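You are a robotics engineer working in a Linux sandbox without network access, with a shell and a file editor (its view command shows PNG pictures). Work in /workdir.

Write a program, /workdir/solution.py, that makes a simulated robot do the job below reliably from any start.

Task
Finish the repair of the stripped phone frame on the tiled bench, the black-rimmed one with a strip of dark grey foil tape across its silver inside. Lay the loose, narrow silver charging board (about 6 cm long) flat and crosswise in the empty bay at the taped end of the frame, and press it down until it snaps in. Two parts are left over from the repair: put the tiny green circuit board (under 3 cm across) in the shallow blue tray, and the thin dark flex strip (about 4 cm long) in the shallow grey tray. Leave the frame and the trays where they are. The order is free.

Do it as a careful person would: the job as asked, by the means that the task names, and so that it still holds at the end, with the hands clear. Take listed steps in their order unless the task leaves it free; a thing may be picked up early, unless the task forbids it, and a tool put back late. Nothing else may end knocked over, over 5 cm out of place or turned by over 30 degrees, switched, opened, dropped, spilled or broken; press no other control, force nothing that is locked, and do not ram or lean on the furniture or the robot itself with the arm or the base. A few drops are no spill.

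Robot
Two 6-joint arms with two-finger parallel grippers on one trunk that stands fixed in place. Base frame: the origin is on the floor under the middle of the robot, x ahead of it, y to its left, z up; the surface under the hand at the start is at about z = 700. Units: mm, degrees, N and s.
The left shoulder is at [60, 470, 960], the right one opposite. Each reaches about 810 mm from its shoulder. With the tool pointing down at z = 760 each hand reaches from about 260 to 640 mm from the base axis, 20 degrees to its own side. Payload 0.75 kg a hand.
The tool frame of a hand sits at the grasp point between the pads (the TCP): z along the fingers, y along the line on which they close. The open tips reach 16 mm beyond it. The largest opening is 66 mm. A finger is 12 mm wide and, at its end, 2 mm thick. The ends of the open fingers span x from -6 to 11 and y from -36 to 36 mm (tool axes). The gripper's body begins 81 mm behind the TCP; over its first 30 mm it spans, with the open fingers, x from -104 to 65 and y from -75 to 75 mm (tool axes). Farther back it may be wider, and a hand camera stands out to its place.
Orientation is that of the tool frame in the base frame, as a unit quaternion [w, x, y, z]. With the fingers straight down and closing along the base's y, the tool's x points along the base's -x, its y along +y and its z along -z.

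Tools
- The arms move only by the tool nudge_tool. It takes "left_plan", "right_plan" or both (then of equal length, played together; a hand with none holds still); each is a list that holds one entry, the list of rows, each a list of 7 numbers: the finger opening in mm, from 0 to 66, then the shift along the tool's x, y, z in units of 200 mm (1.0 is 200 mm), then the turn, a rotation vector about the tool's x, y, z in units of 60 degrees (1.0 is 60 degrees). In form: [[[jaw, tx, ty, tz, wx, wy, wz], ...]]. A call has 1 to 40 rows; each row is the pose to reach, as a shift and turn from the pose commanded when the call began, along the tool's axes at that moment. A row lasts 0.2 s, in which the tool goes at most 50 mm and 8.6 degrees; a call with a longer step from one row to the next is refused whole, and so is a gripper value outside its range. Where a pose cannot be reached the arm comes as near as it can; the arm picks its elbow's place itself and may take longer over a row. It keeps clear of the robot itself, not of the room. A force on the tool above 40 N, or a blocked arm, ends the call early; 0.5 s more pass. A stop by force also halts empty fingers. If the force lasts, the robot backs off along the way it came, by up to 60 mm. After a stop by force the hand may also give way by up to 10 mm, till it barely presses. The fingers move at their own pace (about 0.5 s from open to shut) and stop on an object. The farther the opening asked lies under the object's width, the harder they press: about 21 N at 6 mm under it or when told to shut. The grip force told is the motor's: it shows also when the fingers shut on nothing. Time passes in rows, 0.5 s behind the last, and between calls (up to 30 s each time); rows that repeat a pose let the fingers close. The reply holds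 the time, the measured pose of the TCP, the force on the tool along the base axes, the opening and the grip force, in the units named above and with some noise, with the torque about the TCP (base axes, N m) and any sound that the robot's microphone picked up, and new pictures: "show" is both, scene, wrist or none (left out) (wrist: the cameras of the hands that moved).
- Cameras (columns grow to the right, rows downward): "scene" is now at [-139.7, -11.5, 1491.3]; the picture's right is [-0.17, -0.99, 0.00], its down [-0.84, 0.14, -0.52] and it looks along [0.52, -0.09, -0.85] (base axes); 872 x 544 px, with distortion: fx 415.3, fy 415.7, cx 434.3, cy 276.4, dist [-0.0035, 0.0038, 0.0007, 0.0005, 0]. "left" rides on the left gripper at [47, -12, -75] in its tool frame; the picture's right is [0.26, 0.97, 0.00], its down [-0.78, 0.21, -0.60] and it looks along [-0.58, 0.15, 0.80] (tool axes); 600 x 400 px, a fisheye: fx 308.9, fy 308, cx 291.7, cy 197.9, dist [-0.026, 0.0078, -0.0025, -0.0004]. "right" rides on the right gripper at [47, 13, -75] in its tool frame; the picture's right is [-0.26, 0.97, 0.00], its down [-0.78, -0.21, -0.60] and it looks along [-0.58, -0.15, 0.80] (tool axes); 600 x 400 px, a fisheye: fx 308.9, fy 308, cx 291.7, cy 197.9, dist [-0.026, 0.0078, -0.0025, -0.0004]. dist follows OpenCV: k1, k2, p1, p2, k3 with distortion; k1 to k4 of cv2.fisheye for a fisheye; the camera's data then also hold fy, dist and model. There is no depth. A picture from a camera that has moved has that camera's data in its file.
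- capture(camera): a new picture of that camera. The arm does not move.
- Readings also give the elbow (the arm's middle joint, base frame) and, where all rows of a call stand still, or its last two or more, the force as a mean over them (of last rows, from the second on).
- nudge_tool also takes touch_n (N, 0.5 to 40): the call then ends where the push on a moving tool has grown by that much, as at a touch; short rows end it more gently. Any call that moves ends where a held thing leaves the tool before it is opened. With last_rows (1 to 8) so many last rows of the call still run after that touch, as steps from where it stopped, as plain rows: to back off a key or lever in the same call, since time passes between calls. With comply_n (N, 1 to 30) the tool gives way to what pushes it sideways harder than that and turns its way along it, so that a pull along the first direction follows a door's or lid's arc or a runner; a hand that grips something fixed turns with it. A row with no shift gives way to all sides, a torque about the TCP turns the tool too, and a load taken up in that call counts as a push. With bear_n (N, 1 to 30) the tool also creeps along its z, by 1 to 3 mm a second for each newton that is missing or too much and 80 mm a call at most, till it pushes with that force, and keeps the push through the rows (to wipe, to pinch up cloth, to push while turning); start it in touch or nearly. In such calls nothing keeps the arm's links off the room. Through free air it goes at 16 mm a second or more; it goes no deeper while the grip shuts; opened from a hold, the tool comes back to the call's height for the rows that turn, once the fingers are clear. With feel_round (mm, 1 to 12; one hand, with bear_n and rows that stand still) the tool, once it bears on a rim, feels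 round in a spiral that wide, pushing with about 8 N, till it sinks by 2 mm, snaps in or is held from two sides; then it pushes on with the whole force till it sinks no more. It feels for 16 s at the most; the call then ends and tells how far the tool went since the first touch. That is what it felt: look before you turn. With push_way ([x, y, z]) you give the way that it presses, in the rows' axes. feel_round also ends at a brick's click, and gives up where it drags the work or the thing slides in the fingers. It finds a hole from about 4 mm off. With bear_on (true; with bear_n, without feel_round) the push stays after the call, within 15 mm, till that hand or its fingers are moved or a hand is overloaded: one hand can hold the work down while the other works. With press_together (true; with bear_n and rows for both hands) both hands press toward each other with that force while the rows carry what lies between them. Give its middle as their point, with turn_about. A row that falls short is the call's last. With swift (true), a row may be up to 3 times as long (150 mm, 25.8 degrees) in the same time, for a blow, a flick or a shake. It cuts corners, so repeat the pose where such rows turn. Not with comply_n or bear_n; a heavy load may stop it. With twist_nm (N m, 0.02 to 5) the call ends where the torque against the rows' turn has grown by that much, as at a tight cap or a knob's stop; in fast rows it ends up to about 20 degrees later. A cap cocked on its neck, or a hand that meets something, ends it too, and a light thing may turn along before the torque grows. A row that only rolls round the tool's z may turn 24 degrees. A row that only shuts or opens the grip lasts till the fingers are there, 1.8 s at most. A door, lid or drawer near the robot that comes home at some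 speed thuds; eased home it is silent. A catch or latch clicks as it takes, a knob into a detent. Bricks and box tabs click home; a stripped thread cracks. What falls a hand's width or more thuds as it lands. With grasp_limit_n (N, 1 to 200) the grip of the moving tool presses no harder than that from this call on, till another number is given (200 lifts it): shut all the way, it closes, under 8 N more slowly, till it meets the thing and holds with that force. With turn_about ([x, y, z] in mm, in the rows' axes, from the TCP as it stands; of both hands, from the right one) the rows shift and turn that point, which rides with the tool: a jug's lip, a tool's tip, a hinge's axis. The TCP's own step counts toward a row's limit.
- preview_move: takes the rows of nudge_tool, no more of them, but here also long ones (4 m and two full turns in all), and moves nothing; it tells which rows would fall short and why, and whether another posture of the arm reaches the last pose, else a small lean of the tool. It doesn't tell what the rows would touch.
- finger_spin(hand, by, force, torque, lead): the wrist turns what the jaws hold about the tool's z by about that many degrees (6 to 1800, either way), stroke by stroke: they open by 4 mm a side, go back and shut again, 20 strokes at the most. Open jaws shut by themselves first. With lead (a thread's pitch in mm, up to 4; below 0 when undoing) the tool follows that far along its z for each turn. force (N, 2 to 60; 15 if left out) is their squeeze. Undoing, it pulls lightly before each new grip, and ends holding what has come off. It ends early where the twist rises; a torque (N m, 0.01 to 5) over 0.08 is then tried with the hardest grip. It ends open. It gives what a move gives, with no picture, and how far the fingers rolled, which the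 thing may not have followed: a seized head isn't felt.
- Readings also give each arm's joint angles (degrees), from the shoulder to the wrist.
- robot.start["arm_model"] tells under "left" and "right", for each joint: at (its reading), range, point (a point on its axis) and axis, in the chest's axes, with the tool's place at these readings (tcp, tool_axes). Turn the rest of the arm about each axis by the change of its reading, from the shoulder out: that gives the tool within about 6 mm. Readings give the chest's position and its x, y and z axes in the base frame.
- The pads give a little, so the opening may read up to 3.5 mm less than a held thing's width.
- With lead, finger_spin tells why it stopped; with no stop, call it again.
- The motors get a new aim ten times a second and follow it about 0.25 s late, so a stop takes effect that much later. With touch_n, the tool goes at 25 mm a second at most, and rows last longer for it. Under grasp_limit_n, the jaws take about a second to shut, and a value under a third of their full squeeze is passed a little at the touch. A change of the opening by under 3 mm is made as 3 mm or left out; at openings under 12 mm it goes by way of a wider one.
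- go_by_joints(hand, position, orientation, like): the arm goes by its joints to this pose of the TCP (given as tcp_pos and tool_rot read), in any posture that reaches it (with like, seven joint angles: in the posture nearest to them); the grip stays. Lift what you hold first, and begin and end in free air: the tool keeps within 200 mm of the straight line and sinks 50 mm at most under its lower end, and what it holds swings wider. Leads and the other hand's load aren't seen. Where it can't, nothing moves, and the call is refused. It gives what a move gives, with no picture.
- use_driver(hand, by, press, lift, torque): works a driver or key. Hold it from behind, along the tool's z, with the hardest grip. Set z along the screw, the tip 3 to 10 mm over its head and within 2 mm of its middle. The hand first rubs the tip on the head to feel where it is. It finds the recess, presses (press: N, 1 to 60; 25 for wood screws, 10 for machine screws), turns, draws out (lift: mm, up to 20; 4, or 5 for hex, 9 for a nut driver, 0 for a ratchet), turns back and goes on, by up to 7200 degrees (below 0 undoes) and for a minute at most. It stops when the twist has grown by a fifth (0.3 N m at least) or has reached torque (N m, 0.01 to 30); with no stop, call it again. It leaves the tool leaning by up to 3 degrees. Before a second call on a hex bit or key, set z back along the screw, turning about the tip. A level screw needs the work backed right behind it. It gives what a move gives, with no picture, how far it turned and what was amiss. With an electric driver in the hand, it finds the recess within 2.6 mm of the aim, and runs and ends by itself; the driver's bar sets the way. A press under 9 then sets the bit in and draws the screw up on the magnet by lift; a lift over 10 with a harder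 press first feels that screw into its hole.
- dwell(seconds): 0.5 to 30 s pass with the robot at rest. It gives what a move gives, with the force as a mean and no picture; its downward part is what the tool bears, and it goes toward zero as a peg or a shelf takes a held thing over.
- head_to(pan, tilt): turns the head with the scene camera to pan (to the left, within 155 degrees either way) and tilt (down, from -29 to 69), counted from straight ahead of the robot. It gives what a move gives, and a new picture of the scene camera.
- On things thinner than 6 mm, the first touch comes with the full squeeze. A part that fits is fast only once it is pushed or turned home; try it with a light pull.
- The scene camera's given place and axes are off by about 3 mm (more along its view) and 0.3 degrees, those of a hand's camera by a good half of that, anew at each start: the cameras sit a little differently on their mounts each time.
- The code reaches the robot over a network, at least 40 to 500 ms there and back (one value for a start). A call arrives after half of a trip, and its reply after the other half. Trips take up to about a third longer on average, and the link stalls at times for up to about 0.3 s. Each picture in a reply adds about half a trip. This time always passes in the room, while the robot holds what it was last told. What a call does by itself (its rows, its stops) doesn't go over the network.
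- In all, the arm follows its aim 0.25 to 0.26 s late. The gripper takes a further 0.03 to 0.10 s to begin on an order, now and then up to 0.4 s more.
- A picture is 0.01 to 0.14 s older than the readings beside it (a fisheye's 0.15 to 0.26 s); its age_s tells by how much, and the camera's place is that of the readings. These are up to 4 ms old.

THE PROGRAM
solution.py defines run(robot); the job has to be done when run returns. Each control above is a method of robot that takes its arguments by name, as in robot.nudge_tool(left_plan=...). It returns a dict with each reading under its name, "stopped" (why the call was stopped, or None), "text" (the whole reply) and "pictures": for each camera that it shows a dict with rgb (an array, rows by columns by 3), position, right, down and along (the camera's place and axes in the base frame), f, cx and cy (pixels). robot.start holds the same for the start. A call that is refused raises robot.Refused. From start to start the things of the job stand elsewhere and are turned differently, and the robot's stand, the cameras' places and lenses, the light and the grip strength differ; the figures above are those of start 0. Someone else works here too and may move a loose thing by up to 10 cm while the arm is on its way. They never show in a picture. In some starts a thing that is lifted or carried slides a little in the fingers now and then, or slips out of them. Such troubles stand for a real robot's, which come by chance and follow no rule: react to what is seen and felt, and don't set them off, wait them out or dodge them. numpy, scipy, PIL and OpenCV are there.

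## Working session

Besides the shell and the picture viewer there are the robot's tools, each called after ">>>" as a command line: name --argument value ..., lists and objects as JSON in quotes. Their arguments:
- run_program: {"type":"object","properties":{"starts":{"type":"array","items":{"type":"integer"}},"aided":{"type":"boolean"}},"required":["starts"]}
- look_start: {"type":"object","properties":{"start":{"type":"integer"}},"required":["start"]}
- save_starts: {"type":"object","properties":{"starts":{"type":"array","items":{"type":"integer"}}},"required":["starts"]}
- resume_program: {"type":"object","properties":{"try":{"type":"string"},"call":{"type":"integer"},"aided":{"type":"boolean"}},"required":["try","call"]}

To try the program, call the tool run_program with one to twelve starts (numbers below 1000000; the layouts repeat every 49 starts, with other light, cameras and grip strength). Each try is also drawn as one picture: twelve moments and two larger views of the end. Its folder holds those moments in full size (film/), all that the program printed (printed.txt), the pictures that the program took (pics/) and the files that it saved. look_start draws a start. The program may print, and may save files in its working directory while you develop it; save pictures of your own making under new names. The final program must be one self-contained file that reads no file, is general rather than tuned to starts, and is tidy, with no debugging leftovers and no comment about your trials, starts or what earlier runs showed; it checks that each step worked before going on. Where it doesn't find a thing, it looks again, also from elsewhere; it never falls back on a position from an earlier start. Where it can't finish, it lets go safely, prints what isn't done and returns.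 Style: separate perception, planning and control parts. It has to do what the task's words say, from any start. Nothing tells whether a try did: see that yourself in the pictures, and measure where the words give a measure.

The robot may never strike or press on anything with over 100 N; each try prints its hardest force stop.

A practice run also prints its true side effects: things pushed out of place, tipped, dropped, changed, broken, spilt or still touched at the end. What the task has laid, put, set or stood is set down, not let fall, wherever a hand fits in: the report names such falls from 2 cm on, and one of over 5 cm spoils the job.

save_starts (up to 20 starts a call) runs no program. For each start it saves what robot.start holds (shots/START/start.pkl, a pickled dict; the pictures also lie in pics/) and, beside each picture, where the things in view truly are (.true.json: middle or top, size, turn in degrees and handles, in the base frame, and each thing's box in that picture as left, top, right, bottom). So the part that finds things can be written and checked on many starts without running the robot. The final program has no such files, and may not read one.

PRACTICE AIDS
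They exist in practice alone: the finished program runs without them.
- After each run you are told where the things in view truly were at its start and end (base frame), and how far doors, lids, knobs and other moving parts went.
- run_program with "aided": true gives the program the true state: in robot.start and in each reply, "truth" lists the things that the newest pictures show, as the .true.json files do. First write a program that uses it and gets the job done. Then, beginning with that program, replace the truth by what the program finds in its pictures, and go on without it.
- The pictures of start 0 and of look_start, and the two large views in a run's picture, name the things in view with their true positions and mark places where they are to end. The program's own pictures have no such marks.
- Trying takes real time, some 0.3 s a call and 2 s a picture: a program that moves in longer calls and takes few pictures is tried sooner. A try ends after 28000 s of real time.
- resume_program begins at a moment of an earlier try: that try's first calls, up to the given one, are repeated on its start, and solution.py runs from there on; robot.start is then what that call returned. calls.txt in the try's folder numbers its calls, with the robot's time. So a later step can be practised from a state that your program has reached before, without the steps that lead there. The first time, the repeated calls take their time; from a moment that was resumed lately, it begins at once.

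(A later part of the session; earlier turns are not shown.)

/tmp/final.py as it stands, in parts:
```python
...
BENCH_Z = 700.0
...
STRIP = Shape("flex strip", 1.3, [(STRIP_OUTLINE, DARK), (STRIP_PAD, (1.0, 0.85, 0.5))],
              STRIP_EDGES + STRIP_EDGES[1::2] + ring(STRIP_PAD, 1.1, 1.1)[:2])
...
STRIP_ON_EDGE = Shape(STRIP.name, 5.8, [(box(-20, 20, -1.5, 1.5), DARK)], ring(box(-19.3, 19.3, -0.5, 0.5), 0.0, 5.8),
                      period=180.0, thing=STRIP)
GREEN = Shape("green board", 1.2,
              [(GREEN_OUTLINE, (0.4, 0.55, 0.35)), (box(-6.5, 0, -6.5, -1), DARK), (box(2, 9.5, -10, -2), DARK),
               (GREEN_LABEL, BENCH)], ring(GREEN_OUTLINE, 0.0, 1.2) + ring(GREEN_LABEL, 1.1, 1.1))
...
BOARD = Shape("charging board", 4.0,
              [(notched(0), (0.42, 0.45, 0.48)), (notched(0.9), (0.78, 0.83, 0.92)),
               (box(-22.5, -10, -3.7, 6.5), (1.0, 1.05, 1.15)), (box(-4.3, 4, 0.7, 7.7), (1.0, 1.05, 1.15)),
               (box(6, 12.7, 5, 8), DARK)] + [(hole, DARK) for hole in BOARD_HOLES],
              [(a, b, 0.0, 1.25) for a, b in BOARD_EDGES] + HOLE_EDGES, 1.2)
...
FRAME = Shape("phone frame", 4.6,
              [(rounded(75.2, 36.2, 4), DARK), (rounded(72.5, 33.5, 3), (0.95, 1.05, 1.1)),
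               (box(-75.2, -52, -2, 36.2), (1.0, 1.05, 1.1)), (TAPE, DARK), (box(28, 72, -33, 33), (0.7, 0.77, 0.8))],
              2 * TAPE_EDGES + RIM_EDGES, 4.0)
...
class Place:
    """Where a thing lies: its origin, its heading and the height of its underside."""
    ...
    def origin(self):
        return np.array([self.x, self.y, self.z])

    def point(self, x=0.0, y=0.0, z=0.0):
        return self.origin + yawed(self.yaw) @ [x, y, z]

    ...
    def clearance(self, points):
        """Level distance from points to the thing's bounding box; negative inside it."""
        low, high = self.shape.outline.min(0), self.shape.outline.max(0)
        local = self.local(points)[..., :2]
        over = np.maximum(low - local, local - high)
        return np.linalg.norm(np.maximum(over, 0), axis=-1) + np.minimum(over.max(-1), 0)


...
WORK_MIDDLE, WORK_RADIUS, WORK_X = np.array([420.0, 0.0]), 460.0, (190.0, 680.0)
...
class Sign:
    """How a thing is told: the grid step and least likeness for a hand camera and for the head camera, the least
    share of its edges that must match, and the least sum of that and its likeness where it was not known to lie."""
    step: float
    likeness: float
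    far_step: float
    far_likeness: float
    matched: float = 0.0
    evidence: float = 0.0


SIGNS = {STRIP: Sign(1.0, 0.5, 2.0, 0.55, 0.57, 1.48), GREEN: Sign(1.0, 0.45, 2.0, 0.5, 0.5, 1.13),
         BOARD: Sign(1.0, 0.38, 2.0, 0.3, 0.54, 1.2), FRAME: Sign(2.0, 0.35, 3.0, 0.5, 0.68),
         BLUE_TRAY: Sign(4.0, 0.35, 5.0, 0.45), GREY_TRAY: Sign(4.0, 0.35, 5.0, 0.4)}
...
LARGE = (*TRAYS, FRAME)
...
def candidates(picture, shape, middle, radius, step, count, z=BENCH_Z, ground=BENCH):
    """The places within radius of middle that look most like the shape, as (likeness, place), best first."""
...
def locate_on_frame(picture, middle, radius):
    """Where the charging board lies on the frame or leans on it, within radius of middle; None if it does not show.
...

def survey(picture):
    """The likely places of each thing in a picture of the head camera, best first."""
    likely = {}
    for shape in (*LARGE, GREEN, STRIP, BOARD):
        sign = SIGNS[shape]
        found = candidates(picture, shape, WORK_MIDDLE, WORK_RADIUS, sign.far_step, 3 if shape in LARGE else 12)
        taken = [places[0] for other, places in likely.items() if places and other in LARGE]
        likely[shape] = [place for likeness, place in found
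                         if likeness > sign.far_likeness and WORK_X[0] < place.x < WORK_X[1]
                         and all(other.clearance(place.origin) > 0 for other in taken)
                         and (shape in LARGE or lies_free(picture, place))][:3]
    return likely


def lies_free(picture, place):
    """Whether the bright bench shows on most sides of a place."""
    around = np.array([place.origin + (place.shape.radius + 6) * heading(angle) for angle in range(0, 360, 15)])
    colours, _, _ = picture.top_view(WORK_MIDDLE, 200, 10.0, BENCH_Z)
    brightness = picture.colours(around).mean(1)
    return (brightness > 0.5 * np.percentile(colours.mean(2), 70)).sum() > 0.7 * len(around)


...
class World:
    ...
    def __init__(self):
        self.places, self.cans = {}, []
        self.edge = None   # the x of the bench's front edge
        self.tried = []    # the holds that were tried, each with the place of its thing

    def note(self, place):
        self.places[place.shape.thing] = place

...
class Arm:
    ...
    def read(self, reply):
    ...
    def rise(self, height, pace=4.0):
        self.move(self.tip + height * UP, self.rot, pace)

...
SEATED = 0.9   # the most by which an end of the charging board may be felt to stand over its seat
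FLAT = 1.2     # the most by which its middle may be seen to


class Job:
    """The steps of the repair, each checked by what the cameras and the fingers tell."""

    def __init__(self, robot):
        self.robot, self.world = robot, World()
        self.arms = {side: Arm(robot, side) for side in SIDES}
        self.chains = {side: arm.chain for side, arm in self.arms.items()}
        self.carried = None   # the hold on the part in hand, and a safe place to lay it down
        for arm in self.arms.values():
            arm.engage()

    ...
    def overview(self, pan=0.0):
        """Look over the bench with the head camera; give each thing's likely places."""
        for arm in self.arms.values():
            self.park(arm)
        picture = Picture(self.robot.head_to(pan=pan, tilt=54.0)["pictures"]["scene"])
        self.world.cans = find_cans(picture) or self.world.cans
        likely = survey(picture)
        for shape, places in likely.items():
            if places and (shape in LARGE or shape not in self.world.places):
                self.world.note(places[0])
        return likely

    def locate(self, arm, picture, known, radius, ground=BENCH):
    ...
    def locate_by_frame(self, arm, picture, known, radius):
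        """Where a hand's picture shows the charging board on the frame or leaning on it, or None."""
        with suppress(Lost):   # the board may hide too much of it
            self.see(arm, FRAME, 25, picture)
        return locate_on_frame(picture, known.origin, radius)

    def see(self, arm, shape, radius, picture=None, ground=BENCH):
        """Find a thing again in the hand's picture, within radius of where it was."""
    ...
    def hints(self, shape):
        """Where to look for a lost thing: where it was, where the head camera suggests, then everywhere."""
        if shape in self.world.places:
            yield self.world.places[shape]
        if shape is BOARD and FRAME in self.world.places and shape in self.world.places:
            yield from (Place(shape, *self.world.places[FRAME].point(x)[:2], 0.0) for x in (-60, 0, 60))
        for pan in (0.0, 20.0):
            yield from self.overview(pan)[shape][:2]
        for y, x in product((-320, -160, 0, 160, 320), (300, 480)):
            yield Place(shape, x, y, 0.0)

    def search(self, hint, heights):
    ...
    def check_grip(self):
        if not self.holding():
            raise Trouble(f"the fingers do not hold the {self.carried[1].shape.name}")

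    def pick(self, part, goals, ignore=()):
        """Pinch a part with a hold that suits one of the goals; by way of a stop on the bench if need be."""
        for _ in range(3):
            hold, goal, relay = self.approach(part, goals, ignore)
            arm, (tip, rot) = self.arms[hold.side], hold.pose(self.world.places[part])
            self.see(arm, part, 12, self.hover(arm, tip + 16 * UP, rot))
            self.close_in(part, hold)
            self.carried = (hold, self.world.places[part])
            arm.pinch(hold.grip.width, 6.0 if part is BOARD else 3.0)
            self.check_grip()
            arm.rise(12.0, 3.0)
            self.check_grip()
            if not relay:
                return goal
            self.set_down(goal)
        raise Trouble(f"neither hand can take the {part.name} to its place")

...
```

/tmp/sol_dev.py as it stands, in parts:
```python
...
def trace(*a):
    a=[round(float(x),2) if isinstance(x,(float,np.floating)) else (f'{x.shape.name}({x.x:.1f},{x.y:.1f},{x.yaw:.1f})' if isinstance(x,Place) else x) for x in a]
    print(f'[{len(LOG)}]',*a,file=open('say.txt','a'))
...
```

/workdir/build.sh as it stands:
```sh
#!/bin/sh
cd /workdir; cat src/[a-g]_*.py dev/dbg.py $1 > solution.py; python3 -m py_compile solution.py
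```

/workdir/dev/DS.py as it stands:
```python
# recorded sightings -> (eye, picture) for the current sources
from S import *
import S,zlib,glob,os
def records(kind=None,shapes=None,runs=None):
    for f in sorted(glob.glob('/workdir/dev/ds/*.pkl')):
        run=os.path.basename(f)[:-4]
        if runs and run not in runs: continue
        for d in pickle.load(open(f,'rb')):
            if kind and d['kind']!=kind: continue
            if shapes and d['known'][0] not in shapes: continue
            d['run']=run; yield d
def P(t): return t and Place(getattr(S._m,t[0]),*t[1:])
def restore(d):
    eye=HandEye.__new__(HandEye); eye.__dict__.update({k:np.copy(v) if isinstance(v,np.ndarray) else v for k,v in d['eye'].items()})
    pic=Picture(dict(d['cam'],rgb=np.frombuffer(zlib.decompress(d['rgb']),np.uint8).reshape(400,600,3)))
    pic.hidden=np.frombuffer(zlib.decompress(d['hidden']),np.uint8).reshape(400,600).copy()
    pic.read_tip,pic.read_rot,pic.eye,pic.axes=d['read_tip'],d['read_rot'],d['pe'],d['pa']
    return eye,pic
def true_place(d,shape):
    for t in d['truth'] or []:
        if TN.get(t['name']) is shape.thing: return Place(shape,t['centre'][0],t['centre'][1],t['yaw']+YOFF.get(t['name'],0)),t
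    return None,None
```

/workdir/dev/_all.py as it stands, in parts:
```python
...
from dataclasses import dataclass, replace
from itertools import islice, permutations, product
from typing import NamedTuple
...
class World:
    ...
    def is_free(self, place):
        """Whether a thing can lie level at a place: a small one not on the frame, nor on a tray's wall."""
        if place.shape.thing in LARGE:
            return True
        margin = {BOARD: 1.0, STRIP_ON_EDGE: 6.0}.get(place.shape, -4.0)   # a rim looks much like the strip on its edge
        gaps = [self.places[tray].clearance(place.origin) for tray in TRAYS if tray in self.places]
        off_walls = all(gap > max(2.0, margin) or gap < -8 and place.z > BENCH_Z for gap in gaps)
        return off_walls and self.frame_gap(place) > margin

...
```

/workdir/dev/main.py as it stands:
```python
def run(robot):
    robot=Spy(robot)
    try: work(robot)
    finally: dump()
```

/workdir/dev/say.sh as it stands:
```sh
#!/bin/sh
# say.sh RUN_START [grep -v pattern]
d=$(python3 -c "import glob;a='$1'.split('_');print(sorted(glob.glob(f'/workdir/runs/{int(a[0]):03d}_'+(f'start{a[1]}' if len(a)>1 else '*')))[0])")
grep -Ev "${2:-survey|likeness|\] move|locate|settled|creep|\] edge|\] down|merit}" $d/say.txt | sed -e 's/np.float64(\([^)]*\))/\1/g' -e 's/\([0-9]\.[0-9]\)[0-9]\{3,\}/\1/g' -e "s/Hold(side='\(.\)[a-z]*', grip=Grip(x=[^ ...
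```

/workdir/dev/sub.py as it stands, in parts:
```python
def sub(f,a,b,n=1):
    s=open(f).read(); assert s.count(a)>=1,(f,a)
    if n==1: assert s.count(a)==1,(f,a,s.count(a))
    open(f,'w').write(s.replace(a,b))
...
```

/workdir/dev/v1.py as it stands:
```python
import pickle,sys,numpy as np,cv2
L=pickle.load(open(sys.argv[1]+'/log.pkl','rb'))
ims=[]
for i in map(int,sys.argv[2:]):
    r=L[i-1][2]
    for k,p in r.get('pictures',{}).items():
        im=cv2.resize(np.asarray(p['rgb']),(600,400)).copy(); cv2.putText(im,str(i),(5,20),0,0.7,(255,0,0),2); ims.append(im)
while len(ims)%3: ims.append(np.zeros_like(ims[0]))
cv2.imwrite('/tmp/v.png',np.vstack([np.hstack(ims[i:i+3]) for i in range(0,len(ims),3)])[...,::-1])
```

```bash
cd /workdir/dev; cat > e2.py <<'E'
from sub import *
sub(C,'''    """How a thing is told: the grid step and least likeness for a hand camera and for the head camera, the least
    share of its edges that must match, and the least sum of that and its likeness where it was not known to lie."""''',
'''    """How a thing is told: the grid step and least likeness for a hand camera and for the head camera, the least
    share of its edges that must match, and the least sum of that and its likeness where it was not known to lie."""''')
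sub(C,'''SIGNS = {STRIP: Sign(1.0, 0.5, 2.0, 0.55, 0.57, 1.48), GREEN: Sign(1.0, 0.45, 2.0, 0.5, 0.5, 1.13),
         BOARD: Sign(1.0, 0.38, 2.0, 0.3, 0.54, 1.2),''','''SIGNS = {STRIP: Sign(1.0, 0.5, 2.0, 0.72, 0.57, 1.48), GREEN: Sign(1.0, 0.45, 2.0, 0.55, 0.5, 1.13),
         BOARD: Sign(1.0, 0.38, 2.0, 0.43, 0.54, 1.2),''')
s=open(C).read()
a=s.index('def survey(picture):'); b=s.index('def lies_free(')
s=s[:a]+'''def survey(picture):
    """What a picture of the head camera shows: the places of the things that are plain to see, and for each thing
    the places at which it may lie, best first."""
    def possible(place):
        within = WORK_X[0] < place.x < WORK_X[1] and np.linalg.norm(place.origin[:2] - WORK_MIDDLE) < WORK_RADIUS
        clear = within and all(other.clearance(place.origin) > 5 for other in plain if other.shape in LARGE)
        return clear and (place.shape in LARGE or lies_free(picture, place))

    plain, hints = [], {}
    for shape in (*LARGE, GREEN, STRIP, BOARD):
        sign = SIGNS[shape]
        found = candidates(picture, shape, WORK_MIDDLE, WORK_RADIUS, sign.far_step, 0.72 * sign.far_likeness)
        found = list(islice(((likeness, place) for likeness, place in found if possible(place)), 2))
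        trace("survey", [(round(a, 2), round(p.x), round(p.y)) for a, p in found])
        plain += [place for likeness, place in found[:1] if likeness > sign.far_likeness]
        hints[shape] = [place for _, place in found]
    return plain, hints


'''+s[b:]
open(C,'w').write(s)
sub(G,'''        """Look over the bench with the head camera; give each thing's likely places."""''','''        """Look over the bench with the head camera; give the places at which each thing may lie."""''')
sub(G,'''        likely = survey(picture)
        for shape, places in likely.items():
            if places and (shape in LARGE or shape not in self.world.places):
                self.world.note(places[0])
        return likely
''','''        plain, hints = survey(picture)
        for place in plain:
            if place.shape in LARGE or place.shape not in self.world.places:
                self.world.note(place)
        return hints
''')
sub(G,'''        """Where a hand's picture shows the charging board on the frame or leaning on it, or None."""
        with suppress(Lost):   # the board may hide too much of it
            self.see(arm, FRAME, 25, picture)
        return locate_on_frame(picture, known.origin, radius)
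''','''        """Where a hand's picture shows the charging board on the frame, leaning on it or right beside it, or None."""
        with suppress(Lost):   # the board may hide too much of it
            self.see(arm, FRAME, 25, picture)
        place = locate_on_frame(picture, known.origin, radius)
        return place and (place if BOARD in self.world.lifted else replace(place, z=BENCH_Z))
''')
sub(G,'''        if shape is BOARD and FRAME in self.world.places and shape in self.world.places:
            yield from (Place(shape, *self.world.places[FRAME].point(x)[:2], 0.0) for x in (-60, 0, 60))
        for pan in (0.0, 20.0):
            yield from self.overview(pan)[shape][:2]
        for y, x in product((-320, -160, 0, 160, 320), (300, 480)):
            yield Place(shape, x, y, 0.0)
''','''        if shape is BOARD and shape in self.world.lifted:
            yield from (Place(shape, *self.world.places[FRAME].point(x)[:2], 0.0) for x in (-60, 0, 60))
        for pan in (0.0, next(self.pans)):
            yield from self.overview(pan)[shape]
        shift = next(self.shifts)
        for y, x in product((0, 160, -160, 320, -320), (330, 480)):
            yield Place(shape, x + shift[0], y + shift[1], 0.0)
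''')
sub(G,'''        self.carried = None   # the hold on the part in hand, and a safe place to lay it down
''','''        self.carried = None   # the hold on the part in hand, and a safe place to lay it down
        self.pans, self.shifts = cycle(SEARCH_PANS), cycle(SEARCH_SHIFTS)
''')
sub(G,'''FLAT = 1.2     # the most by which its middle may be seen to
''','''FLAT = 1.2     # the most by which its middle may be seen to
# Each search looks from other places than the one before.
SEARCH_PANS = (20.0, -20.0, 10.0, -10.0)
SEARCH_SHIFTS = ((0, 0), (50, -55), (-40, 55), (50, 55), (-40, -55))
''')
sub(G,'''            arm.rise(12.0, 3.0)
            self.check_grip()
            if not relay:''','''            self.world.lifted.add(part)
            arm.rise(12.0, 3.0)
            self.check_grip()
            if not relay:''')
sub(A,'from itertools import islice,','from itertools import cycle, islice,')
sub(E,'''        self.tried = []    # the holds that were tried, each with the place of its thing
''','''        self.tried = []    # the holds that were tried, each with the place of its thing
        self.lifted = set()   # the parts that were picked up, and so may have fallen on something
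''')
sub(E,'''        margin = {BOARD: 1.0, STRIP_ON_EDGE: 6.0}.get(place.shape, -4.0)   # a rim looks much like the strip on its edge
''','''        margins = {BOARD: 1.0 if BOARD in self.lifted else -12.0, STRIP_ON_EDGE: 6.0}   # a rim looks like the latter
        margin = margins.get(place.shape, -4.0)
''')
E
python3 e2.py && cd .. && ./build.sh dev/main.py && cd dev && python3 final.py /tmp/f.py; git diff 2>/dev/null | head -1; ls ds | wc -l; cat sub.py
```

```text
unused ['run']
undefined []
2075 lines, longest 120
26
def sub(f,a,b,n=1):
    s=open(f).read(); assert s.count(a)>=1,(f,a)
    if n==1: assert s.count(a)==1,(f,a,s.count(a))
    open(f,'w').write(s.replace(a,b))
A,B,C,D,E,F,G=['/workdir/src/'+n+'.py' for n in ('a_head','b_shapes','c_percept','d_kin','e_plan','f_control','g_job')]
```

```bash
cd /workdir/dev; (OMP_NUM_THREADS=1 timeout 560 python3 t22.py STRIP > /tmp/a0.txt 2>&1 &  OMP_NUM_THREADS=1 timeout 560 python3 t22.py BOARD,GREEN,FRAME > /tmp/a1.txt 2>&1; wait); cat /tmp/a0.txt /tmp/a1.txt | cut -c1-150 | tail -70
```

```text
('flex strip', 'none', 'none') 1
('flex strip', 'ok', 'ok') 166
38_16 52 phone r 110 h130 ok -> FALSE v 0 like 0.48 seen 0.39 m 0.80 d 78.4 tilt 0
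38_18 197 phone r 25 h93 ok -> ok v 0 like 0.35 seen 0.37 m 0.91 d 9.6 tilt 0
```

```bash
cd /workdir/dev; (OMP_NUM_THREADS=1 timeout 560 python3 t22.py BOARD > /tmp/a0.txt 2>&1 &  OMP_NUM_THREADS=1 timeout 560 python3 t22.py GREEN > /tmp/a1.txt 2>&1; wait); cat /tmp/a0.txt /tmp/a1.txt | cut -c1-150 | tail -40
```

```text
41_14 218 charg r 130 h182 lost -> lost v 0 like 0.62 seen 1.00 m 0.57 d 12.6 tilt 0
```

>>> run_program --starts '[119,70,168,79,128,131]' --aided true

```text
start 119: the program ran to its end; ended at 738 s after 208 calls; force stops 0; side effects: none; picture: runs/055_start119/film.png
truly, at the start (base frame, mm): stripped phone frame middle [399.0, 45.0, 703.0], turned -92.0 degrees; small circuit board middle [349.0, 260.0, 701.0], turned 96.0 degrees; board tray top [474.0, 255.0, 702.0], turned 69.0 degrees; black flex strip middle [307.0, -201.0, 701.0], turned -156.0 degrees; scrap tray top [440.0, -239.0, 702.0], turned -171.0 degrees; grey scrap tray middle [440.0, -239.0, 712.0], turned -171.0 degrees; charging board middle [370.0, 130.0, 702.0], turned -90.0 degrees; foil tape strip middle [384.0, 83.0, 702.0], turned -92.0 degrees; foil tape tail middle [404.0, 83.0, 702.0], turned to -0.2 degrees (shut 0.0, open 100.0); blue board tray middle [474.0, 255.0, 712.0], turned 69.0 degrees; foil tape tail middle [420.0, 82.0, 702.0], turned to 0.2 degrees (shut 0.0, open 100.0); empty red can middle [566.0, 454.0, 768.0], turned -132.0 degrees; gold phone back cover middle [809.0, -218.0, 961.0], turned -147.0 degrees; narrow charger lead tip middle [593.0, -443.0, 703.0], turned 179.0 degrees; white backlight panel middle [667.0, 326.0, 713.0], turned -128.0 degrees; dark phone frame middle [821.0, -242.0, 955.0], turned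 -152.0 degrees
truly, at the end (base frame, mm): stripped phone frame middle [398.0, 47.0, 703.0], turned -92.0 degrees; small circuit board middle [477.0, 258.0, 703.0], turned -175.0 degrees; board tray top [475.0, 256.0, 702.0], turned 69.0 degrees; black flex strip middle [442.0, -241.0, 703.0], turned -160.0 degrees; scrap tray top [441.0, -240.0, 702.0], turned -171.0 degrees; grey scrap tray middle [441.0, -240.0, 712.0], turned -171.0 degrees; blue board tray middle [475.0, 256.0, 712.0], turned 69.0 degrees; charging board middle [400.0, 109.0, 704.0], turned -92.0 degrees; far board catch middle [431.0, 108.0, 703.0], slid to -0.0 (shut 0.0, open 1.0); foil tape strip middle [383.0, 85.0, 702.0], turned -92.0 degrees; empty red can middle [566.0, 454.0, 768.0], turned -132.0 degrees; foil tape tail middle [403.0, 85.0, 702.0], turned to -0.2 degrees (shut 0.0, open 100.0); foil tape tail middle [419.0, 84.0, 702.0], turned to 0.2 degrees (shut 0.0, open 100.0); gold phone back cover middle [809.0, -218.0, 961.0], turned -147.0 degrees; narrow charger lead tip middle [593.0, -443.0, 703.0], turned 179.0 degrees
truly, parts that move: foil tape tail turns from 0 (shut) to 100 (open) degrees: -0.2 at the start, -0.2 to -0.2 on the way, -0.2 at the end; foil tape tail turns from 0 (shut) to 100 (open) degrees: 0.2 at the start, 0.2 to 0.2 on the way, 0.2 at the end; near board catch slides from 0 (shut) to 1 (open) mm: -0 at the start, -0 to -0 on the way, -0 at the end; curved tweezers arm turns from 0 (shut) to 4 (open) degrees: -0 at the start, -0 to -0 on the way, -0 at the end; far board catch slides from 0 (shut) to 1 (open) mm: -0 at the start, -0 to 0.8 on the way, -0 at the end; foil tape tail turns from 0 (shut) to 100 (open) degrees: -0.2 at the start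, -0.2 to -0.2 on the way, -0.2 at the end; foil tape tail turns from 0 (shut) to 100 (open) degrees: 0.2 at the start, 0.2 to 0.2 on the way, 0.2 at the end; foil tape tail turns from 0 (shut) to 100 (open) degrees: -0.2 at the start, -0.2 to -0.2 on the way, -0.2 at the end

start 70: the program ran to its end; ended at 504 s after 190 calls; force stops 0; side effects: none; picture: runs/055_start70/film.png
truly, at the start (base frame, mm): stripped phone frame middle [399.0, 45.0, 703.0], turned -92.0 degrees; small circuit board middle [349.0, 260.0, 701.0], turned 96.0 degrees; board tray top [474.0, 255.0, 702.0], turned 69.0 degrees; black flex strip middle [307.0, -201.0, 701.0], turned -156.0 degrees; scrap tray top [440.0, -239.0, 702.0], turned -171.0 degrees; grey scrap tray middle [440.0, -239.0, 712.0], turned -171.0 degrees; charging board middle [370.0, 130.0, 702.0], turned -90.0 degrees; foil tape strip middle [384.0, 83.0, 702.0], turned -92.0 degrees; foil tape tail middle [404.0, 83.0, 702.0], turned to -0.2 degrees (shut 0.0, open 100.0); foil tape tail middle [420.0, 82.0, 702.0], turned to 0.2 degrees (shut 0.0, open 100.0); blue board tray middle [474.0, 255.0, 712.0], turned 69.0 degrees; empty red can middle [566.0, 454.0, 768.0], turned -132.0 degrees; gold phone back cover middle [809.0, -218.0, 961.0], turned -147.0 degrees; white backlight panel middle [667.0, 326.0, 713.0], turned -128.0 degrees; small ivory phone shell middle [679.0, 301.0, 709.0], turned -95.0 degrees; dark phone frame middle [821.0, -242.0, 955.0], turned -152.0 degrees
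truly, at the end (base frame, mm): stripped phone frame middle [397.0, 46.0, 703.0], turned -91.0 degrees; small circuit board middle [478.0, 258.0, 703.0], turned -175.0 degrees; board tray top [475.0, 255.0, 702.0], turned 69.0 degrees; black flex strip middle [443.0, -240.0, 703.0], turned -157.0 degrees; scrap tray top [440.0, -238.0, 702.0], turned -171.0 degrees; grey scrap tray middle [440.0, -238.0, 712.0], turned -171.0 degrees; blue board tray middle [475.0, 255.0, 712.0], turned 69.0 degrees; near board catch middle [367.0, 109.0, 703.0], slid to -0.0 (shut 0.0, open 1.0); charging board middle [399.0, 108.0, 704.0], turned -92.0 degrees; far board catch middle [431.0, 108.0, 703.0], slid to -0.0 (shut 0.0, open 1.0); empty red can middle [566.0, 454.0, 768.0], turned -132.0 degrees; foil tape strip middle [382.0, 84.0, 702.0], turned -91.0 degrees; foil tape tail middle [402.0, 84.0, 702.0], turned to -0.2 degrees (shut 0.0, open 100.0); foil tape tail middle [418.0, 84.0, 702.0], turned to 0.2 degrees (shut 0.0, open 100.0); gold phone back cover middle [809.0, -218.0, 961.0], turned -147.0 degrees; narrow charger lead tip middle [593.0, -443.0, 703.0], turned 179.0 degrees
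truly, parts that move: foil tape tail turns from 0 (shut) to 100 (open) degrees: -0.2 at the start, -0.2 to -0.2 on the way, -0.2 at the end; foil tape tail turns from 0 (shut) to 100 (open) degrees: 0.2 at the start, 0.2 to 0.2 on the way, 0.2 at the end; near board catch slides from 0 (shut) to 1 (open) mm: -0 at the start, -0 to -0 on the way, -0 at the end; far board catch slides from 0 (shut) to 1 (open) mm: -0 at the start, -0 to 0.1 on the way, -0 at the end; foil tape tail turns from 0 (shut) to 100 (open) degrees: 0.2 at the start, 0.2 to 0.2 on the way, 0.2 at the end; foil tape tail turns from 0 (shut) to 100 (open) degrees: -0.2 at the start, -0.2 to -0.2 on the way, -0.2 at the end; foil tape tail turns from 0 (shut) to 100 (open) degrees: 0.2 at the start, 0.2 to 0.2 on the way, 0.2 at the end; foil tape tail turns from 0 (shut) to 100 (open) degrees: -0.2 at the start, -0.2 to -0.2 on the way, -0.2 at the end

start 168: the program ran to its end; ended at 919 s after 249 calls; force stops 0; side effects: none; picture: runs/055_start168/film.png
truly, at the start (base frame, mm): stripped phone frame middle [399.0, 45.0, 703.0], turned -92.0 degrees; small circuit board middle [349.0, 260.0, 701.0], turned 96.0 degrees; board tray top [474.0, 255.0, 702.0], turned 69.0 degrees; black flex strip middle [307.0, -201.0, 701.0], turned -156.0 degrees; scrap tray top [440.0, -239.0, 702.0], turned -171.0 degrees; blue board tray middle [474.0, 255.0, 712.0], turned 69.0 degrees; grey scrap tray middle [440.0, -239.0, 712.0], turned -171.0 degrees; empty red can middle [566.0, 454.0, 768.0], turned -132.0 degrees; foil tape tail middle [420.0, 82.0, 702.0], turned to 0.2 degrees (shut 0.0, open 100.0); foil tape tail middle [404.0, 83.0, 702.0], turned to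 -0.2 degrees (shut 0.0, open 100.0); foil tape strip middle [384.0, 83.0, 702.0], turned -92.0 degrees; charging board middle [370.0, 130.0, 702.0], turned -90.0 degrees; white backlight panel middle [667.0, 326.0, 713.0], turned -128.0 degrees; small ivory phone shell middle [679.0, 301.0, 709.0], turned -95.0 degrees; half-peeled display middle [692.0, 354.0, 712.0], turned -122.0 degrees; white tablet back cover middle [681.0, 372.0, 707.0], turned -89.0 degrees
truly, at the end (base frame, mm): stripped phone frame middle [399.0, 46.0, 703.0], turned -91.0 degrees; small circuit board middle [477.0, 258.0, 702.0], turned -174.0 degrees; board tray top [475.0, 257.0, 702.0], turned 69.0 degrees; black flex strip middle [440.0, -242.0, 703.0], turned -157.0 degrees; scrap tray top [442.0, -239.0, 702.0], turned -171.0 degrees; grey scrap tray middle [442.0, -239.0, 712.0], turned -171.0 degrees; blue board tray middle [475.0, 257.0, 712.0], turned 69.0 degrees; charging board middle [400.0, 108.0, 704.0], turned -91.0 degrees; far board catch middle [432.0, 108.0, 703.0], slid to -0.0 (shut 0.0, open 1.0); foil tape strip middle [383.0, 84.0, 702.0], turned -91.0 degrees; empty red can middle [566.0, 454.0, 768.0], turned -132.0 degrees; foil tape tail middle [403.0, 84.0, 702.0], turned to -0.2 degrees (shut 0.0, open 100.0); foil tape tail middle [419.0, 84.0, 702.0], turned to 0.2 degrees (shut 0.0, open 100.0); gold phone back cover middle [809.0, -218.0, 961.0], turned -147.0 degrees; narrow charger lead tip middle [593.0, -443.0, 703.0], turned 179.0 degrees
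truly, parts that move: foil tape tail turns from 0 (shut) to 100 (open) degrees: 0.2 at the start, 0.2 to 0.2 on the way, 0.2 at the end; foil tape tail turns from 0 (shut) to 100 (open) degrees: -0.2 at the start, -0.2 to -0.2 on the way, -0.2 at the end; curved tweezers arm turns from 0 (shut) to 4 (open) degrees: -0 at the start, -0 to -0 on the way, -0 at the end; near board catch slides from 0 (shut) to 1 (open) mm: -0 at the start, -0 to -0 on the way, -0 at the end; far board catch slides from 0 (shut) to 1 (open) mm: -0 at the start, -0 to 0.8 on the way, -0 at the end; foil tape tail turns from 0 (shut) to 100 (open) degrees: -0.2 at the start, -0.2 to -0.2 on the way, -0.2 at the end; foil tape tail turns from 0 (shut) to 100 (open) degrees: 0.2 at the start, 0.2 to 0.2 on the way, 0.2 at the end; foil tape tail turns from 0 (shut) to 100 (open) degrees: -0.2 at the start, -0.2 to -0.2 on the way, -0.2 at the end

start 79: the program ran to its end; ended at 790 s after 249 calls; force stops 0; side effects: none; picture: runs/055_start79/film.png
truly, at the start (base frame, mm): stripped phone frame middle [443.0, 44.0, 703.0], turned 95.0 degrees; small circuit board middle [353.0, 164.0, 701.0], turned 106.0 degrees; board tray top [483.0, 308.0, 702.0], turned 9.0 degrees; black flex strip middle [451.0, -189.0, 701.0], turned -86.0 degrees; scrap tray top [550.0, -220.0, 702.0], turned -90.0 degrees; charging board middle [420.0, 130.0, 702.0], turned -90.0 degrees; blue board tray middle [483.0, 308.0, 712.0], turned 9.0 degrees; foil tape tail middle [426.0, 4.0, 702.0], turned to 0.2 degrees (shut 0.0, open 100.0); foil tape tail middle [442.0, 6.0, 702.0], turned to -0.2 degrees (shut 0.0, open 100.0); foil tape strip middle [462.0, 7.0, 702.0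], turned 95.0 degrees; grey scrap tray middle [550.0, -220.0, 712.0], turned -90.0 degrees; empty red can middle [616.0, 454.0, 768.0], turned -132.0 degrees
truly, at the end (base frame, mm): stripped phone frame middle [441.0, 46.0, 703.0], turned 95.0 degrees; small circuit board middle [485.0, 312.0, 703.0], turned -173.0 degrees; board tray top [485.0, 306.0, 702.0], turned 9.0 degrees; black flex strip middle [555.0, -223.0, 703.0], turned 87.0 degrees; scrap tray top [552.0, -220.0, 702.0], turned -90.0 degrees; blue board tray middle [485.0, 306.0, 712.0], turned 9.0 degrees; grey scrap tray middle [552.0, -220.0, 712.0], turned -90.0 degrees; empty red can middle [616.0, 454.0, 768.0], turned -132.0 degrees; charging board middle [446.0, -16.0, 704.0], turned 91.0 degrees; foil tape tail middle [424.0, 7.0, 702.0], turned to 0.2 degrees (shut 0.0, open 100.0); foil tape tail middle [440.0, 8.0, 702.0], turned to -0.2 degrees (shut 0.0, open 100.0); foil tape strip middle [460.0, 10.0, 702.0], turned 95.0 degrees
truly, parts that move: foil tape tail turns from 0 (shut) to 100 (open) degrees: 0.2 at the start, 0.2 to 0.2 on the way, 0.2 at the end; foil tape tail turns from 0 (shut) to 100 (open) degrees: -0.2 at the start, -0.2 to -0.2 on the way, -0.2 at the end; far board catch slides from 0 (shut) to 1 (open) mm: -0 at the start, -0 to -0 on the way, -0 at the end; near board catch slides from 0 (shut) to 1 (open) mm: -0 at the start, -0 to -0 on the way, -0 at the end; foil tape tail turns from 0 (shut) to 100 (open) degrees: -0.2 at the start, -0.2 to -0.2 on the way, -0.2 at the end; foil tape tail turns from 0 (shut) to 100 (open) degrees: 0.2 at the start, 0.2 to 0.2 on the way, 0.2 at the end; foil tape tail turns from 0 (shut) to 100 (open) degrees: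 -0.2 at the start, -0.2 to -0.2 on the way, -0.2 at the end; foil tape tail turns from 0 (shut) to 100 (open) degrees: 0.2 at the start, 0.2 to 0.2 on the way, 0.2 at the end

start 128: the program ran to its end; ended at 904 s after 270 calls; force stops 0; side effects: none; picture: runs/055_start128/film.png
truly, at the start (base frame, mm): stripped phone frame middle [443.0, 44.0, 703.0], turned 95.0 degrees; small circuit board middle [353.0, 164.0, 701.0], turned 106.0 degrees; board tray top [483.0, 308.0, 702.0], turned 9.0 degrees; black flex strip middle [451.0, -189.0, 701.0], turned -86.0 degrees; scrap tray top [550.0, -220.0, 702.0], turned -90.0 degrees; foil tape tail middle [426.0, 4.0, 702.0], turned to 0.2 degrees (shut 0.0, open 100.0); foil tape tail middle [442.0, 6.0, 702.0], turned to -0.2 degrees (shut 0.0, open 100.0); blue board tray middle [483.0, 308.0, 712.0], turned 9.0 degrees; foil tape strip middle [462.0, 7.0, 702.0], turned 95.0 degrees; charging board middle [420.0, 130.0, 702.0], turned -90.0 degrees; grey scrap tray middle [550.0, -220.0, 712.0], turned -90.0 degrees; empty red can middle [616.0, 454.0, 768.0], turned -132.0 degrees; white backlight panel middle [717.0, 326.0, 713.0], turned -128.0 degrees; small ivory phone shell middle [729.0, 301.0, 709.0], turned -95.0 degrees; half-peeled display middle [742.0, 354.0, 712.0], turned -122.0 degrees; white tablet back cover middle [731.0, 372.0, 707.0], turned -89.0 degrees
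truly, at the end (base frame, mm): stripped phone frame middle [443.0, 44.0, 703.0], turned 95.0 degrees; small circuit board middle [484.0, 310.0, 702.0], turned -169.0 degrees; board tray top [483.0, 308.0, 702.0], turned 9.0 degrees; black flex strip middle [549.0, -222.0, 702.0], turned 113.0 degrees; scrap tray top [547.0, -220.0, 702.0], turned -90.0 degrees; blue board tray middle [483.0, 308.0, 712.0], turned 9.0 degrees; grey scrap tray middle [547.0, -220.0, 712.0], turned -90.0 degrees; empty red can middle [616.0, 454.0, 768.0], turned -132.0 degrees; charging board middle [448.0, -18.0, 704.0], turned 95.0 degrees; foil tape tail middle [426.0, 4.0, 702.0], turned to 0.2 degrees (shut 0.0, open 100.0); foil tape tail middle [442.0, 6.0, 702.0], turned to -0.2 degrees (shut 0.0, open 100.0); foil tape strip middle [462.0, 8.0, 702.0], turned 95.0 degrees
truly, parts that move: foil tape tail turns from 0 (shut) to 100 (open) degrees: 0.2 at the start, 0.2 to 0.2 on the way, 0.2 at the end; foil tape tail turns from 0 (shut) to 100 (open) degrees: -0.2 at the start, -0.2 to -0.2 on the way, -0.2 at the end; far board catch slides from 0 (shut) to 1 (open) mm: -0 at the start, -0 to 0.7 on the way, -0 at the end; near board catch slides from 0 (shut) to 1 (open) mm: -0 at the start, -0 to -0 on the way, -0 at the end; foil tape tail turns from 0 (shut) to 100 (open) degrees: -0.2 at the start, -0.2 to -0.2 on the way, -0.2 at the end; curved tweezers arm turns from 0 (shut) to 4 (open) degrees: -0 at the start, -0 to -0 on the way, -0 at the end

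start 131: the program ran to its end; ended at 423 s after 158 calls; force stops 0; side effects: none; picture: runs/055_start131/film.png
truly, at the start (base frame, mm): stripped phone frame middle [411.0, -14.0, 703.0], turned -96.0 degrees; small circuit board middle [278.0, 155.0, 701.0], turned -176.0 degrees; board tray top [469.0, 221.0, 702.0], turned 88.0 degrees; black flex strip middle [285.0, -224.0, 701.0], turned 30.0 degrees; scrap tray top [449.0, -304.0, 702.0], turned 159.0 degrees; charging board middle [370.0, 80.0, 702.0], turned -90.0 degrees; foil tape strip middle [399.0, 25.0, 702.0], turned -96.0 degrees; foil tape tail middle [419.0, 23.0, 702.0], turned to -0.2 degrees (shut 0.0, open 100.0); grey scrap tray middle [449.0, -304.0, 712.0], turned 159.0 degrees; foil tape tail middle [435.0, 21.0, 702.0], turned to 0.2 degrees (shut 0.0, open 100.0); blue board tray middle [469.0, 221.0, 712.0], turned 88.0 degrees; gold phone back cover middle [809.0, -268.0, 961.0], turned -147.0 degrees; empty red can middle [566.0, 404.0, 768.0], turned -132.0 degrees
truly, at the end (base frame, mm): stripped phone frame middle [410.0, -13.0, 703.0], turned -95.0 degrees; small circuit board middle [471.0, 225.0, 703.0], turned -174.0 degrees; board tray top [470.0, 221.0, 702.0], turned 88.0 degrees; black flex strip middle [444.0, -302.0, 703.0], turned 16.0 degrees; scrap tray top [449.0, -307.0, 702.0], turned 159.0 degrees; grey scrap tray middle [449.0, -307.0, 712.0], turned 159.0 degrees; blue board tray middle [470.0, 221.0, 712.0], turned 88.0 degrees; empty red can middle [566.0, 404.0, 768.0], turned -132.0 degrees; near board catch middle [384.0, 53.0, 703.0], slid to -0.0 (shut 0.0, open 1.0); charging board middle [416.0, 50.0, 704.0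], turned -98.0 degrees; far board catch middle [447.0, 47.0, 703.0], slid to -0.0 (shut 0.0, open 1.0); foil tape strip middle [398.0, 27.0, 702.0], turned -95.0 degrees; foil tape tail middle [418.0, 25.0, 702.0], turned to -0.2 degrees (shut 0.0, open 100.0); foil tape tail middle [434.0, 23.0, 702.0], turned to 0.2 degrees (shut 0.0, open 100.0); gold phone back cover middle [809.0, -268.0, 961.0], turned -147.0 degrees; dark phone frame middle [821.0, -292.0, 955.0], turned -152.0 degrees
truly, parts that move: foil tape tail turns from 0 (shut) to 100 (open) degrees: -0.2 at the start, -0.2 to -0.2 on the way, -0.2 at the end; foil tape tail turns from 0 (shut) to 100 (open) degrees: 0.2 at the start, 0.2 to 0.2 on the way, 0.2 at the end; near board catch slides from 0 (shut) to 1 (open) mm: -0 at the start, -0 to -0 on the way, -0 at the end; far board catch slides from 0 (shut) to 1 (open) mm: -0 at the start, -0 to 0.6 on the way, -0 at the end; foil tape tail turns from 0 (shut) to 100 (open) degrees: -0.2 at the start, -0.2 to -0.2 on the way, -0.2 at the end; foil tape tail turns from 0 (shut) to 100 (open) degrees: 0.2 at the start, 0.2 to 0.2 on the way, 0.2 at the end; foil tape tail turns from 0 (shut) to 100 (open) degrees: -0.2 at the start, -0.2 to -0.2 on the way, -0.2 at the end; foil tape tail turns from 0 (shut) to 100 (open) degrees: -0.2 at the start, -0.2 to -0.2 on the way, -0.2 at the end
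```

```bash
cd /workdir; python3 dev/ck.py 055 | cut -c1-200; cat dev/ck.py
```

```text
 70 t504 heard [(43, 'snap')] board(0.5,0.9) [702.0, 706.0] t0 strip t0 green t0 
 79 t790 heard [(102, 'snap')] board(0.3,0.4) [702.0, 706.0] t0 strip t0 green t0 
       [35] TROUBLE Trouble('the fingers do not hold the charging board')
       [114] TROUBLE Lost('the flex strip is not where it was')
119 t738 heard [(64, 'snap')] board(0.5,-0.2) [702.0, 706.0] t0 strip t0 green t0 
128 t904 heard [(92, 'snap')] board(0.3,0.4) [702.0, 706.0] t0 strip t0 green t0 
       [38] TROUBLE Trouble('the fingers do not hold the charging board')
       [66] TROUBLE Trouble('the left arm was stopped: stopped in row 8 (left hand): the held thing left the tool; the commande
       [96] TROUBLE Lost('the charging board is not where it was')
131 t423 heard [(56, 'snap')] board(-0.8,0.5) [702.0, 706.0] t0 strip t0 green t0 
168 t919 heard [(103, 'snap')] board(0.5,-0.1) [702.0, 706.0] t0 strip t0 green t0 
       [48] TROUBLE Trouble('the left arm was stopped: stopped in row 3 (left hand): the held thing left the tool; the commande
       [116] TROUBLE Lost('the flex strip is not where it was')
# end state of each start of a run from the logged truth
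import sys,glob,pickle,re,numpy as np
for d in sorted(glob.glob(f'/workdir/runs/{int(sys.argv[1]):03d}_*'),key=lambda s:int(s.split('start')[1])):
    L=pickle.load(open(d+'/log.pkl','rb')); T={}; snaps=[]
    for i,(n,kw,r) in enumerate(L):
        tt={t['name']:t for t in r.get('truth',[])}
        if 'charging board' in tt and 'stripped phone frame' in tt: pair=tt['charging board'],tt['stripped phone frame']
        T.update(tt)
        if r.get('heard'): snaps.append((i,r['heard']))
    s=f"{d.split('start')[1]:>3} t{L[-1][2]['time']:.0f} heard {snaps}"
    if T:
        b,f=pair; a=np.radians(f['yaw']); v=np.array(b['centre'])-f['centre']
        s+=f" board({v[0]*np.cos(a)+v[1]*np.sin(a)+62.5:.1f},{-v[0]*np.sin(a)+v[1]*np.cos(a):.1f}) {b['foot_top_z']} t{b['tilt']} strip t{T['black flex strip']['tilt']} green t{T['small circuit board']['tilt']}"
    print(s,open(d+'/printed.txt').read().strip()[:200])
    for l in open(d+'/say.txt'):
        if 'TROUBLE' in l or 'UNSEEN' in l: print('      ',l.strip()[:120])
```

```bash
cd /workdir; for s in 119 70 168 79 128 131; do echo == $s; grep -E 'survey' runs/055_start$s/say.txt | sed -e 's/np.float64(\([^)]*\))/\1/g' | sed -n 6p; dev/say.sh 55_$s 'survey|creep|\] edge|merit|likeness|lower|settled|\] move|locate|tray|roll' | awk '/PLAN/{n++} n<1 || /PLAN|grip/' | head -12 | cut -c1-120; done
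```

```text
== 119
[6] survey [(0.34, 444, 66), (0.34, 356, -8)]
[9] saw phone frame(398.7,45.0,266.0) err(-0.3,-0.0,-2)
[9] track 1.5 None
[13] saw phone frame(395.5,55.9,268.3) err(-3.5,10.9,0)
[13] track 1.5 None
[21] saw phone frame(393.9,58.4,268.9) err(-5.1,13.4,1)
[21] track 1.5 None
[23] track 1.5 None
[27] saw phone frame(393.6,40.2,265.4) err(-5.4,-4.8,-3)
[27] track 1.61 (array([-0.02, -0.28, -0.84, 0.73, 0.38, 1.05]), 1.0, 0.5)
[30] found charging board(369.8,129.6,-2.6) ['err(-0.2,-0.4,-3)', 'err(-0.2,-0.4,-3)']
[30] inspect [-30.84 24.6 -1.5 ] 2.03
[30] PLAN 1.71 False l g90.0 w8.2, flip=0.0, lean=0) charging board(398.5,102.5,355.4)
== 70
[6] survey [(0.37, 368, 128), (0.35, 486, -450)]
[9] saw phone frame(397.3,43.1,266.2) err(-1.7,-1.9,-2)
[9] track 1.95 (array([-0.01, -0.71, -1.4 , -8.59, 0.38, -0.23]), 1.0, 0.7)
[11] found charging board(370.3,129.9,-1.8) ['err(0.3,-0.1,-2)', 'err(0.3,-0.1,-2)']
[11] inspect [-32.64 22.29 -1.5 ] 2.06
[11] PLAN 1.72 False l g90.0 w8.2, flip=0.0, lean=0) charging board(401.4,105.5,356.2)
[27] grip 7.6 19.0 T(370.0,131.0,702.0,y-1,t0)
[28] grip 7.6 18.3 T(370.0,131.0,714.0,y-1,t0)
[32] grip 7.6 19.3 T(401.0,105.0,725.0,y-2,t0)
[34] grip 7.6 19.0 T(401.0,107.0,715.0,y-2,t1)
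[39] grip 7.6 18.8 T(400.0,108.0,710.0,y-2,t0)
[109] grip 4.8 12.6 T(252.0,-201.0,701.0,y-179,t0)
[111] grip 4.8 13.3 T(278.0,-201.0,710.0,y-179,t1)
== 168
[6] survey [(0.36, 276, -212), (0.34, 294, -198)]
[9] saw phone frame(399.0,45.0,266.5) err(0.0,-0.0,-1)
[9] track 1.5 None
[18] saw phone frame(400.3,43.1,266.6) err(1.3,-1.9,-1)
[18] track 1.5 None
[22] saw phone frame(397.6,50.4,267.8) err(-1.4,5.4,-0)
[22] track 1.5 None
[25] saw phone frame(395.8,56.5,267.9) err(-3.2,11.5,-0)
[25] track 1.5 None
[27] track 1.5 None
[31] saw phone frame(395.8,41.5,266.1) err(-3.2,-3.5,-2)
[31] track 1.63 (array([ 0.17, -0.02, -0.94, 0.79, 0.03, -0.31]), 1.0, 0.5)
[34] found charging board(370.2,129.9,-1.9) ['err(0.2,-0.1,-2)', 'err(0.2,-0.1,-2)']
== 79
[6] survey [(0.38, 424, 132), (0.35, 404, 58)]
[9] saw phone frame(446.8,48.6,97.1) err(3.8,4.6,2)
[9] track 1.74 (array([ 0.51, -0.32, -1.86, 1.03, -1.3 , 0.45]), 1.0, 0.6)
[11] saw phone frame(447.1,47.3,97.1) err(4.1,3.3,2)
[11] track 1.79 (array([ 0.19, 0.37, -0.22, -11.55, -1.21, 0.78]), 1.0, 0.7)
[11] found charging board(420.2,133.6,2.6) ['err(0.2,3.6,3)', 'err(0.2,3.6,3)']
[11] inspect [ 16.1 -151.5 -1.5] 175.45
[14] PLAN 13.36 False l g90.0 w8.2, flip=0.0, lean=25) charging board(455.0,-14.7,187.1)
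[33] grip 2.0 0.2 T(419.0,130.0,702.0,y3,t0)
[43] PLAN 19.97 False l g90.0 w8.2, flip=0.0, lean=25) charging board(450.3,-15.2,185.6)
[55] grip 7.6 16.8 T(419.0,130.0,702.0,y3,t0)
[56] grip 7.6 16.9 T(419.0,129.0,713.0,y3,t0)
[61] grip 7.6 16.6 T(447.0,-18.0,723.0,y-175,t1)
== 128
[6] survey [(0.38, 500, -34), (0.37, 406, 70)]
[9] saw phone frame(443.6,38.6,96.1) err(0.6,-5.4,1)
[9] track 1.5 None
[13] saw phone frame(444.4,48.9,97.9) err(1.4,4.9,3)
[13] track 1.5 None
[18] saw phone frame(447.9,48.8,97.8) err(4.9,4.8,3)
[18] track 1.74 (array([ 0.16, -0.02, -1.75, 3.56, -1.03, 1.3 ]), 1.0, 0.6)
[20] saw phone frame(448.2,47.4,98.0) err(5.2,3.4,3)
[20] track 1.9 (array([-0.19, 0.34, -1.15, 13.83, -2.22, 0.99]), 1.0, 0.7)
[20] found charging board(420.5,133.0,3.3) ['err(0.5,3.0,3)', 'err(0.5,3.0,3)']
[20] inspect [ 15.7 -151.13 -1.5 ] 175.26
[23] PLAN 13.67 False l g90.0 w8.2, flip=0.0, lean=25) charging board(457.0,-14.4,188.0)
[36] grip 3.2 0.4 T(418.0,129.0,702.0,y0,t0)
== 131
[6] survey [(0.48, 374, 82), (0.37, 460, 6)]
[6] inspect [-47.85 27.7 -1.5 ] 4.95
[6] PLAN 2.54 False l g90.0 w8.2, flip=0.0, lean=-5) charging board(419.3,50.3,355.1)
[19] grip 7.3 26.8 T(370.0,80.0,702.0,y0,t1)
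[20] grip 7.3 27.0 T(370.0,80.0,714.0,y0,t1)
[24] grip 7.3 26.4 T(419.0,54.0,727.0,y-7,t1)
[26] grip 7.3 27.2 T(419.0,46.0,716.0,y-7,t3)
[34] grip 7.3 26.7 T(418.0,48.0,709.0,y-6,t3)
[98] grip 5.6 12.4 T(249.0,-226.0,701.0,y0,t0)
[100] grip 5.6 12.3 T(277.0,-225.0,711.0,y0,t1)
[105] grip 5.6 13.1 T(444.0,-303.0,720.0,y-7,t1)
[144] grip 22.4 13.1 T(247.0,155.0,701.0,y178,t0)
[146] grip 22.4 12.5 T(277.0,154.0,711.0,y178,t0)
```

```bash
cd /workdir; f(){ sed -e 's/np.float64(\([^)]*\))/\1/g' -e 's/\([0-9]\.[0-9][0-9]\)[0-9]\{3,\}/\1/g' -e 's/  */ /g' | cut -c1-160; }; grep -Ev 'survey|creep|merit|\] move|tray|edge like|PLAN|settled' runs/055_start79/say.txt | awk -F'[][]' '$2>=9 && $2<=35' | f | head -50; cd dev; python3 v1.py ../runs/055_start79 9 11 19 21 25 27
```

```text
[9] likeness charging board [(0.38, 480, 106, 99)]
[9] locate 0 charging board(421.8,136.5,1.9) like 0.38 seen 1.0 matched 0.54 [-6.02 2.89 -4.03] [1.98 1.76 1.08]
[9] likeness phone frame [(0.54, 447, 45, 99)]
[9] locate 0 phone frame(446.8,48.6,97.1) like 0.54 seen 0.64 matched 0.87 [ 1.55 2.33 -1.78] [1.2 0.22 0.5 ]
[9] saw phone frame(446.8,48.6,97.1) err(3.8,4.6,2)
[9] track 1.74 (array([ 0.51, -0.32, -1.86, 1.03, -1.3 , 0.45]), 1.0, 0.62)
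[11] likeness charging board [(0.38, 485, 106, 99), (0.38, 552, 146, 182), (0.38, 487, 93, 99), (0.38, 329, 124, 357)]
[11] locate 0 charging board(553.6,145.7,182.3) like 0.38 seen 0.57 matched 0.51 [ 1.47 2.33 -1.74] [1.79 0.55 0.7 ]
[11] likeness phone frame [(0.59, 449, 49, 97)]
[11] locate 0 phone frame(447.1,47.3,97.1) like 0.59 seen 0.63 matched 0.87 [ 1.43 2.36 -1.58] [0.73 0.15 0.36]
[11] saw phone frame(447.1,47.3,97.1) err(4.1,3.3,2)
[11] track 1.79 (array([ 0.19, 0.37, -0.22, -11.55, -1.21, 0.78]), 1.0, 0.78)
[11] found charging board(420.2,133.6,2.6) ['err(0.2,3.6,3)', 'err(0.2,3.6,3)']
[11] inspect [ 16.1 -151.5 -1.5] 175.45
[14] edge 0.86 290.1 0.84 293.02 -2.0
[17] likeness charging board [(0.42, 477, 114, 110)]
[17] locate 0 charging board(418.5,131.3,1.0) like 0.38 seen 1.0 matched 0.8 [-0.74 0.31 -2.86] [0.25 0.52 0.62]
[17] saw charging board(418.5,131.3,1.0) err(-1.5,1.3,1)
[19] likeness charging board []
[19] locate 0 charging board(417.9,132.0,1.0) like 0.38 seen 1.0 matched 0.65 [-0.22 0.64 -2.42] [0.18 0.42 0.4 ]
[19] saw charging board(417.9,132.0,1.0) err(-2.1,2.0,1)
[21] likeness charging board []
[21] locate 0 charging board(417.6,132.0,1.2) like 0.38 seen 0.87 matched 0.52 [-0.26 0.76 -2.29] [0.13 0.38 0.3 ]
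[21] likeness phone frame [(0.39, 439, 49, 94)]
[21] locate 0 phone frame(440.3,42.5,95.4) like 0.39 seen 0.17 matched 0.89 [-2.1 1.25 -1.5 ] [0.39 0.55 0.38]
[21] track 1.5 None
[27] likeness charging board []
[27] locate 0 charging board(417.7,132.3,1.1) like 0.38 seen 0.91 matched 0.56 [-0.1 1.32 -2.13] [0.15 0.53 0.37]
[27] saw charging board(417.7,132.3,1.1) err(-2.3,2.3,1)
[28] down [0.05 0.07 1.78] [0.3 0.02 0.03] [ 4.87 -6.09 6.76]
[29] pinch 705.24
[31] pinch 705.15
[33] grip 2.0 0.2 T(419.0,130.0,702.0,y3,t0)
[35] TROUBLE Trouble('the fingers do not hold the charging board')
```

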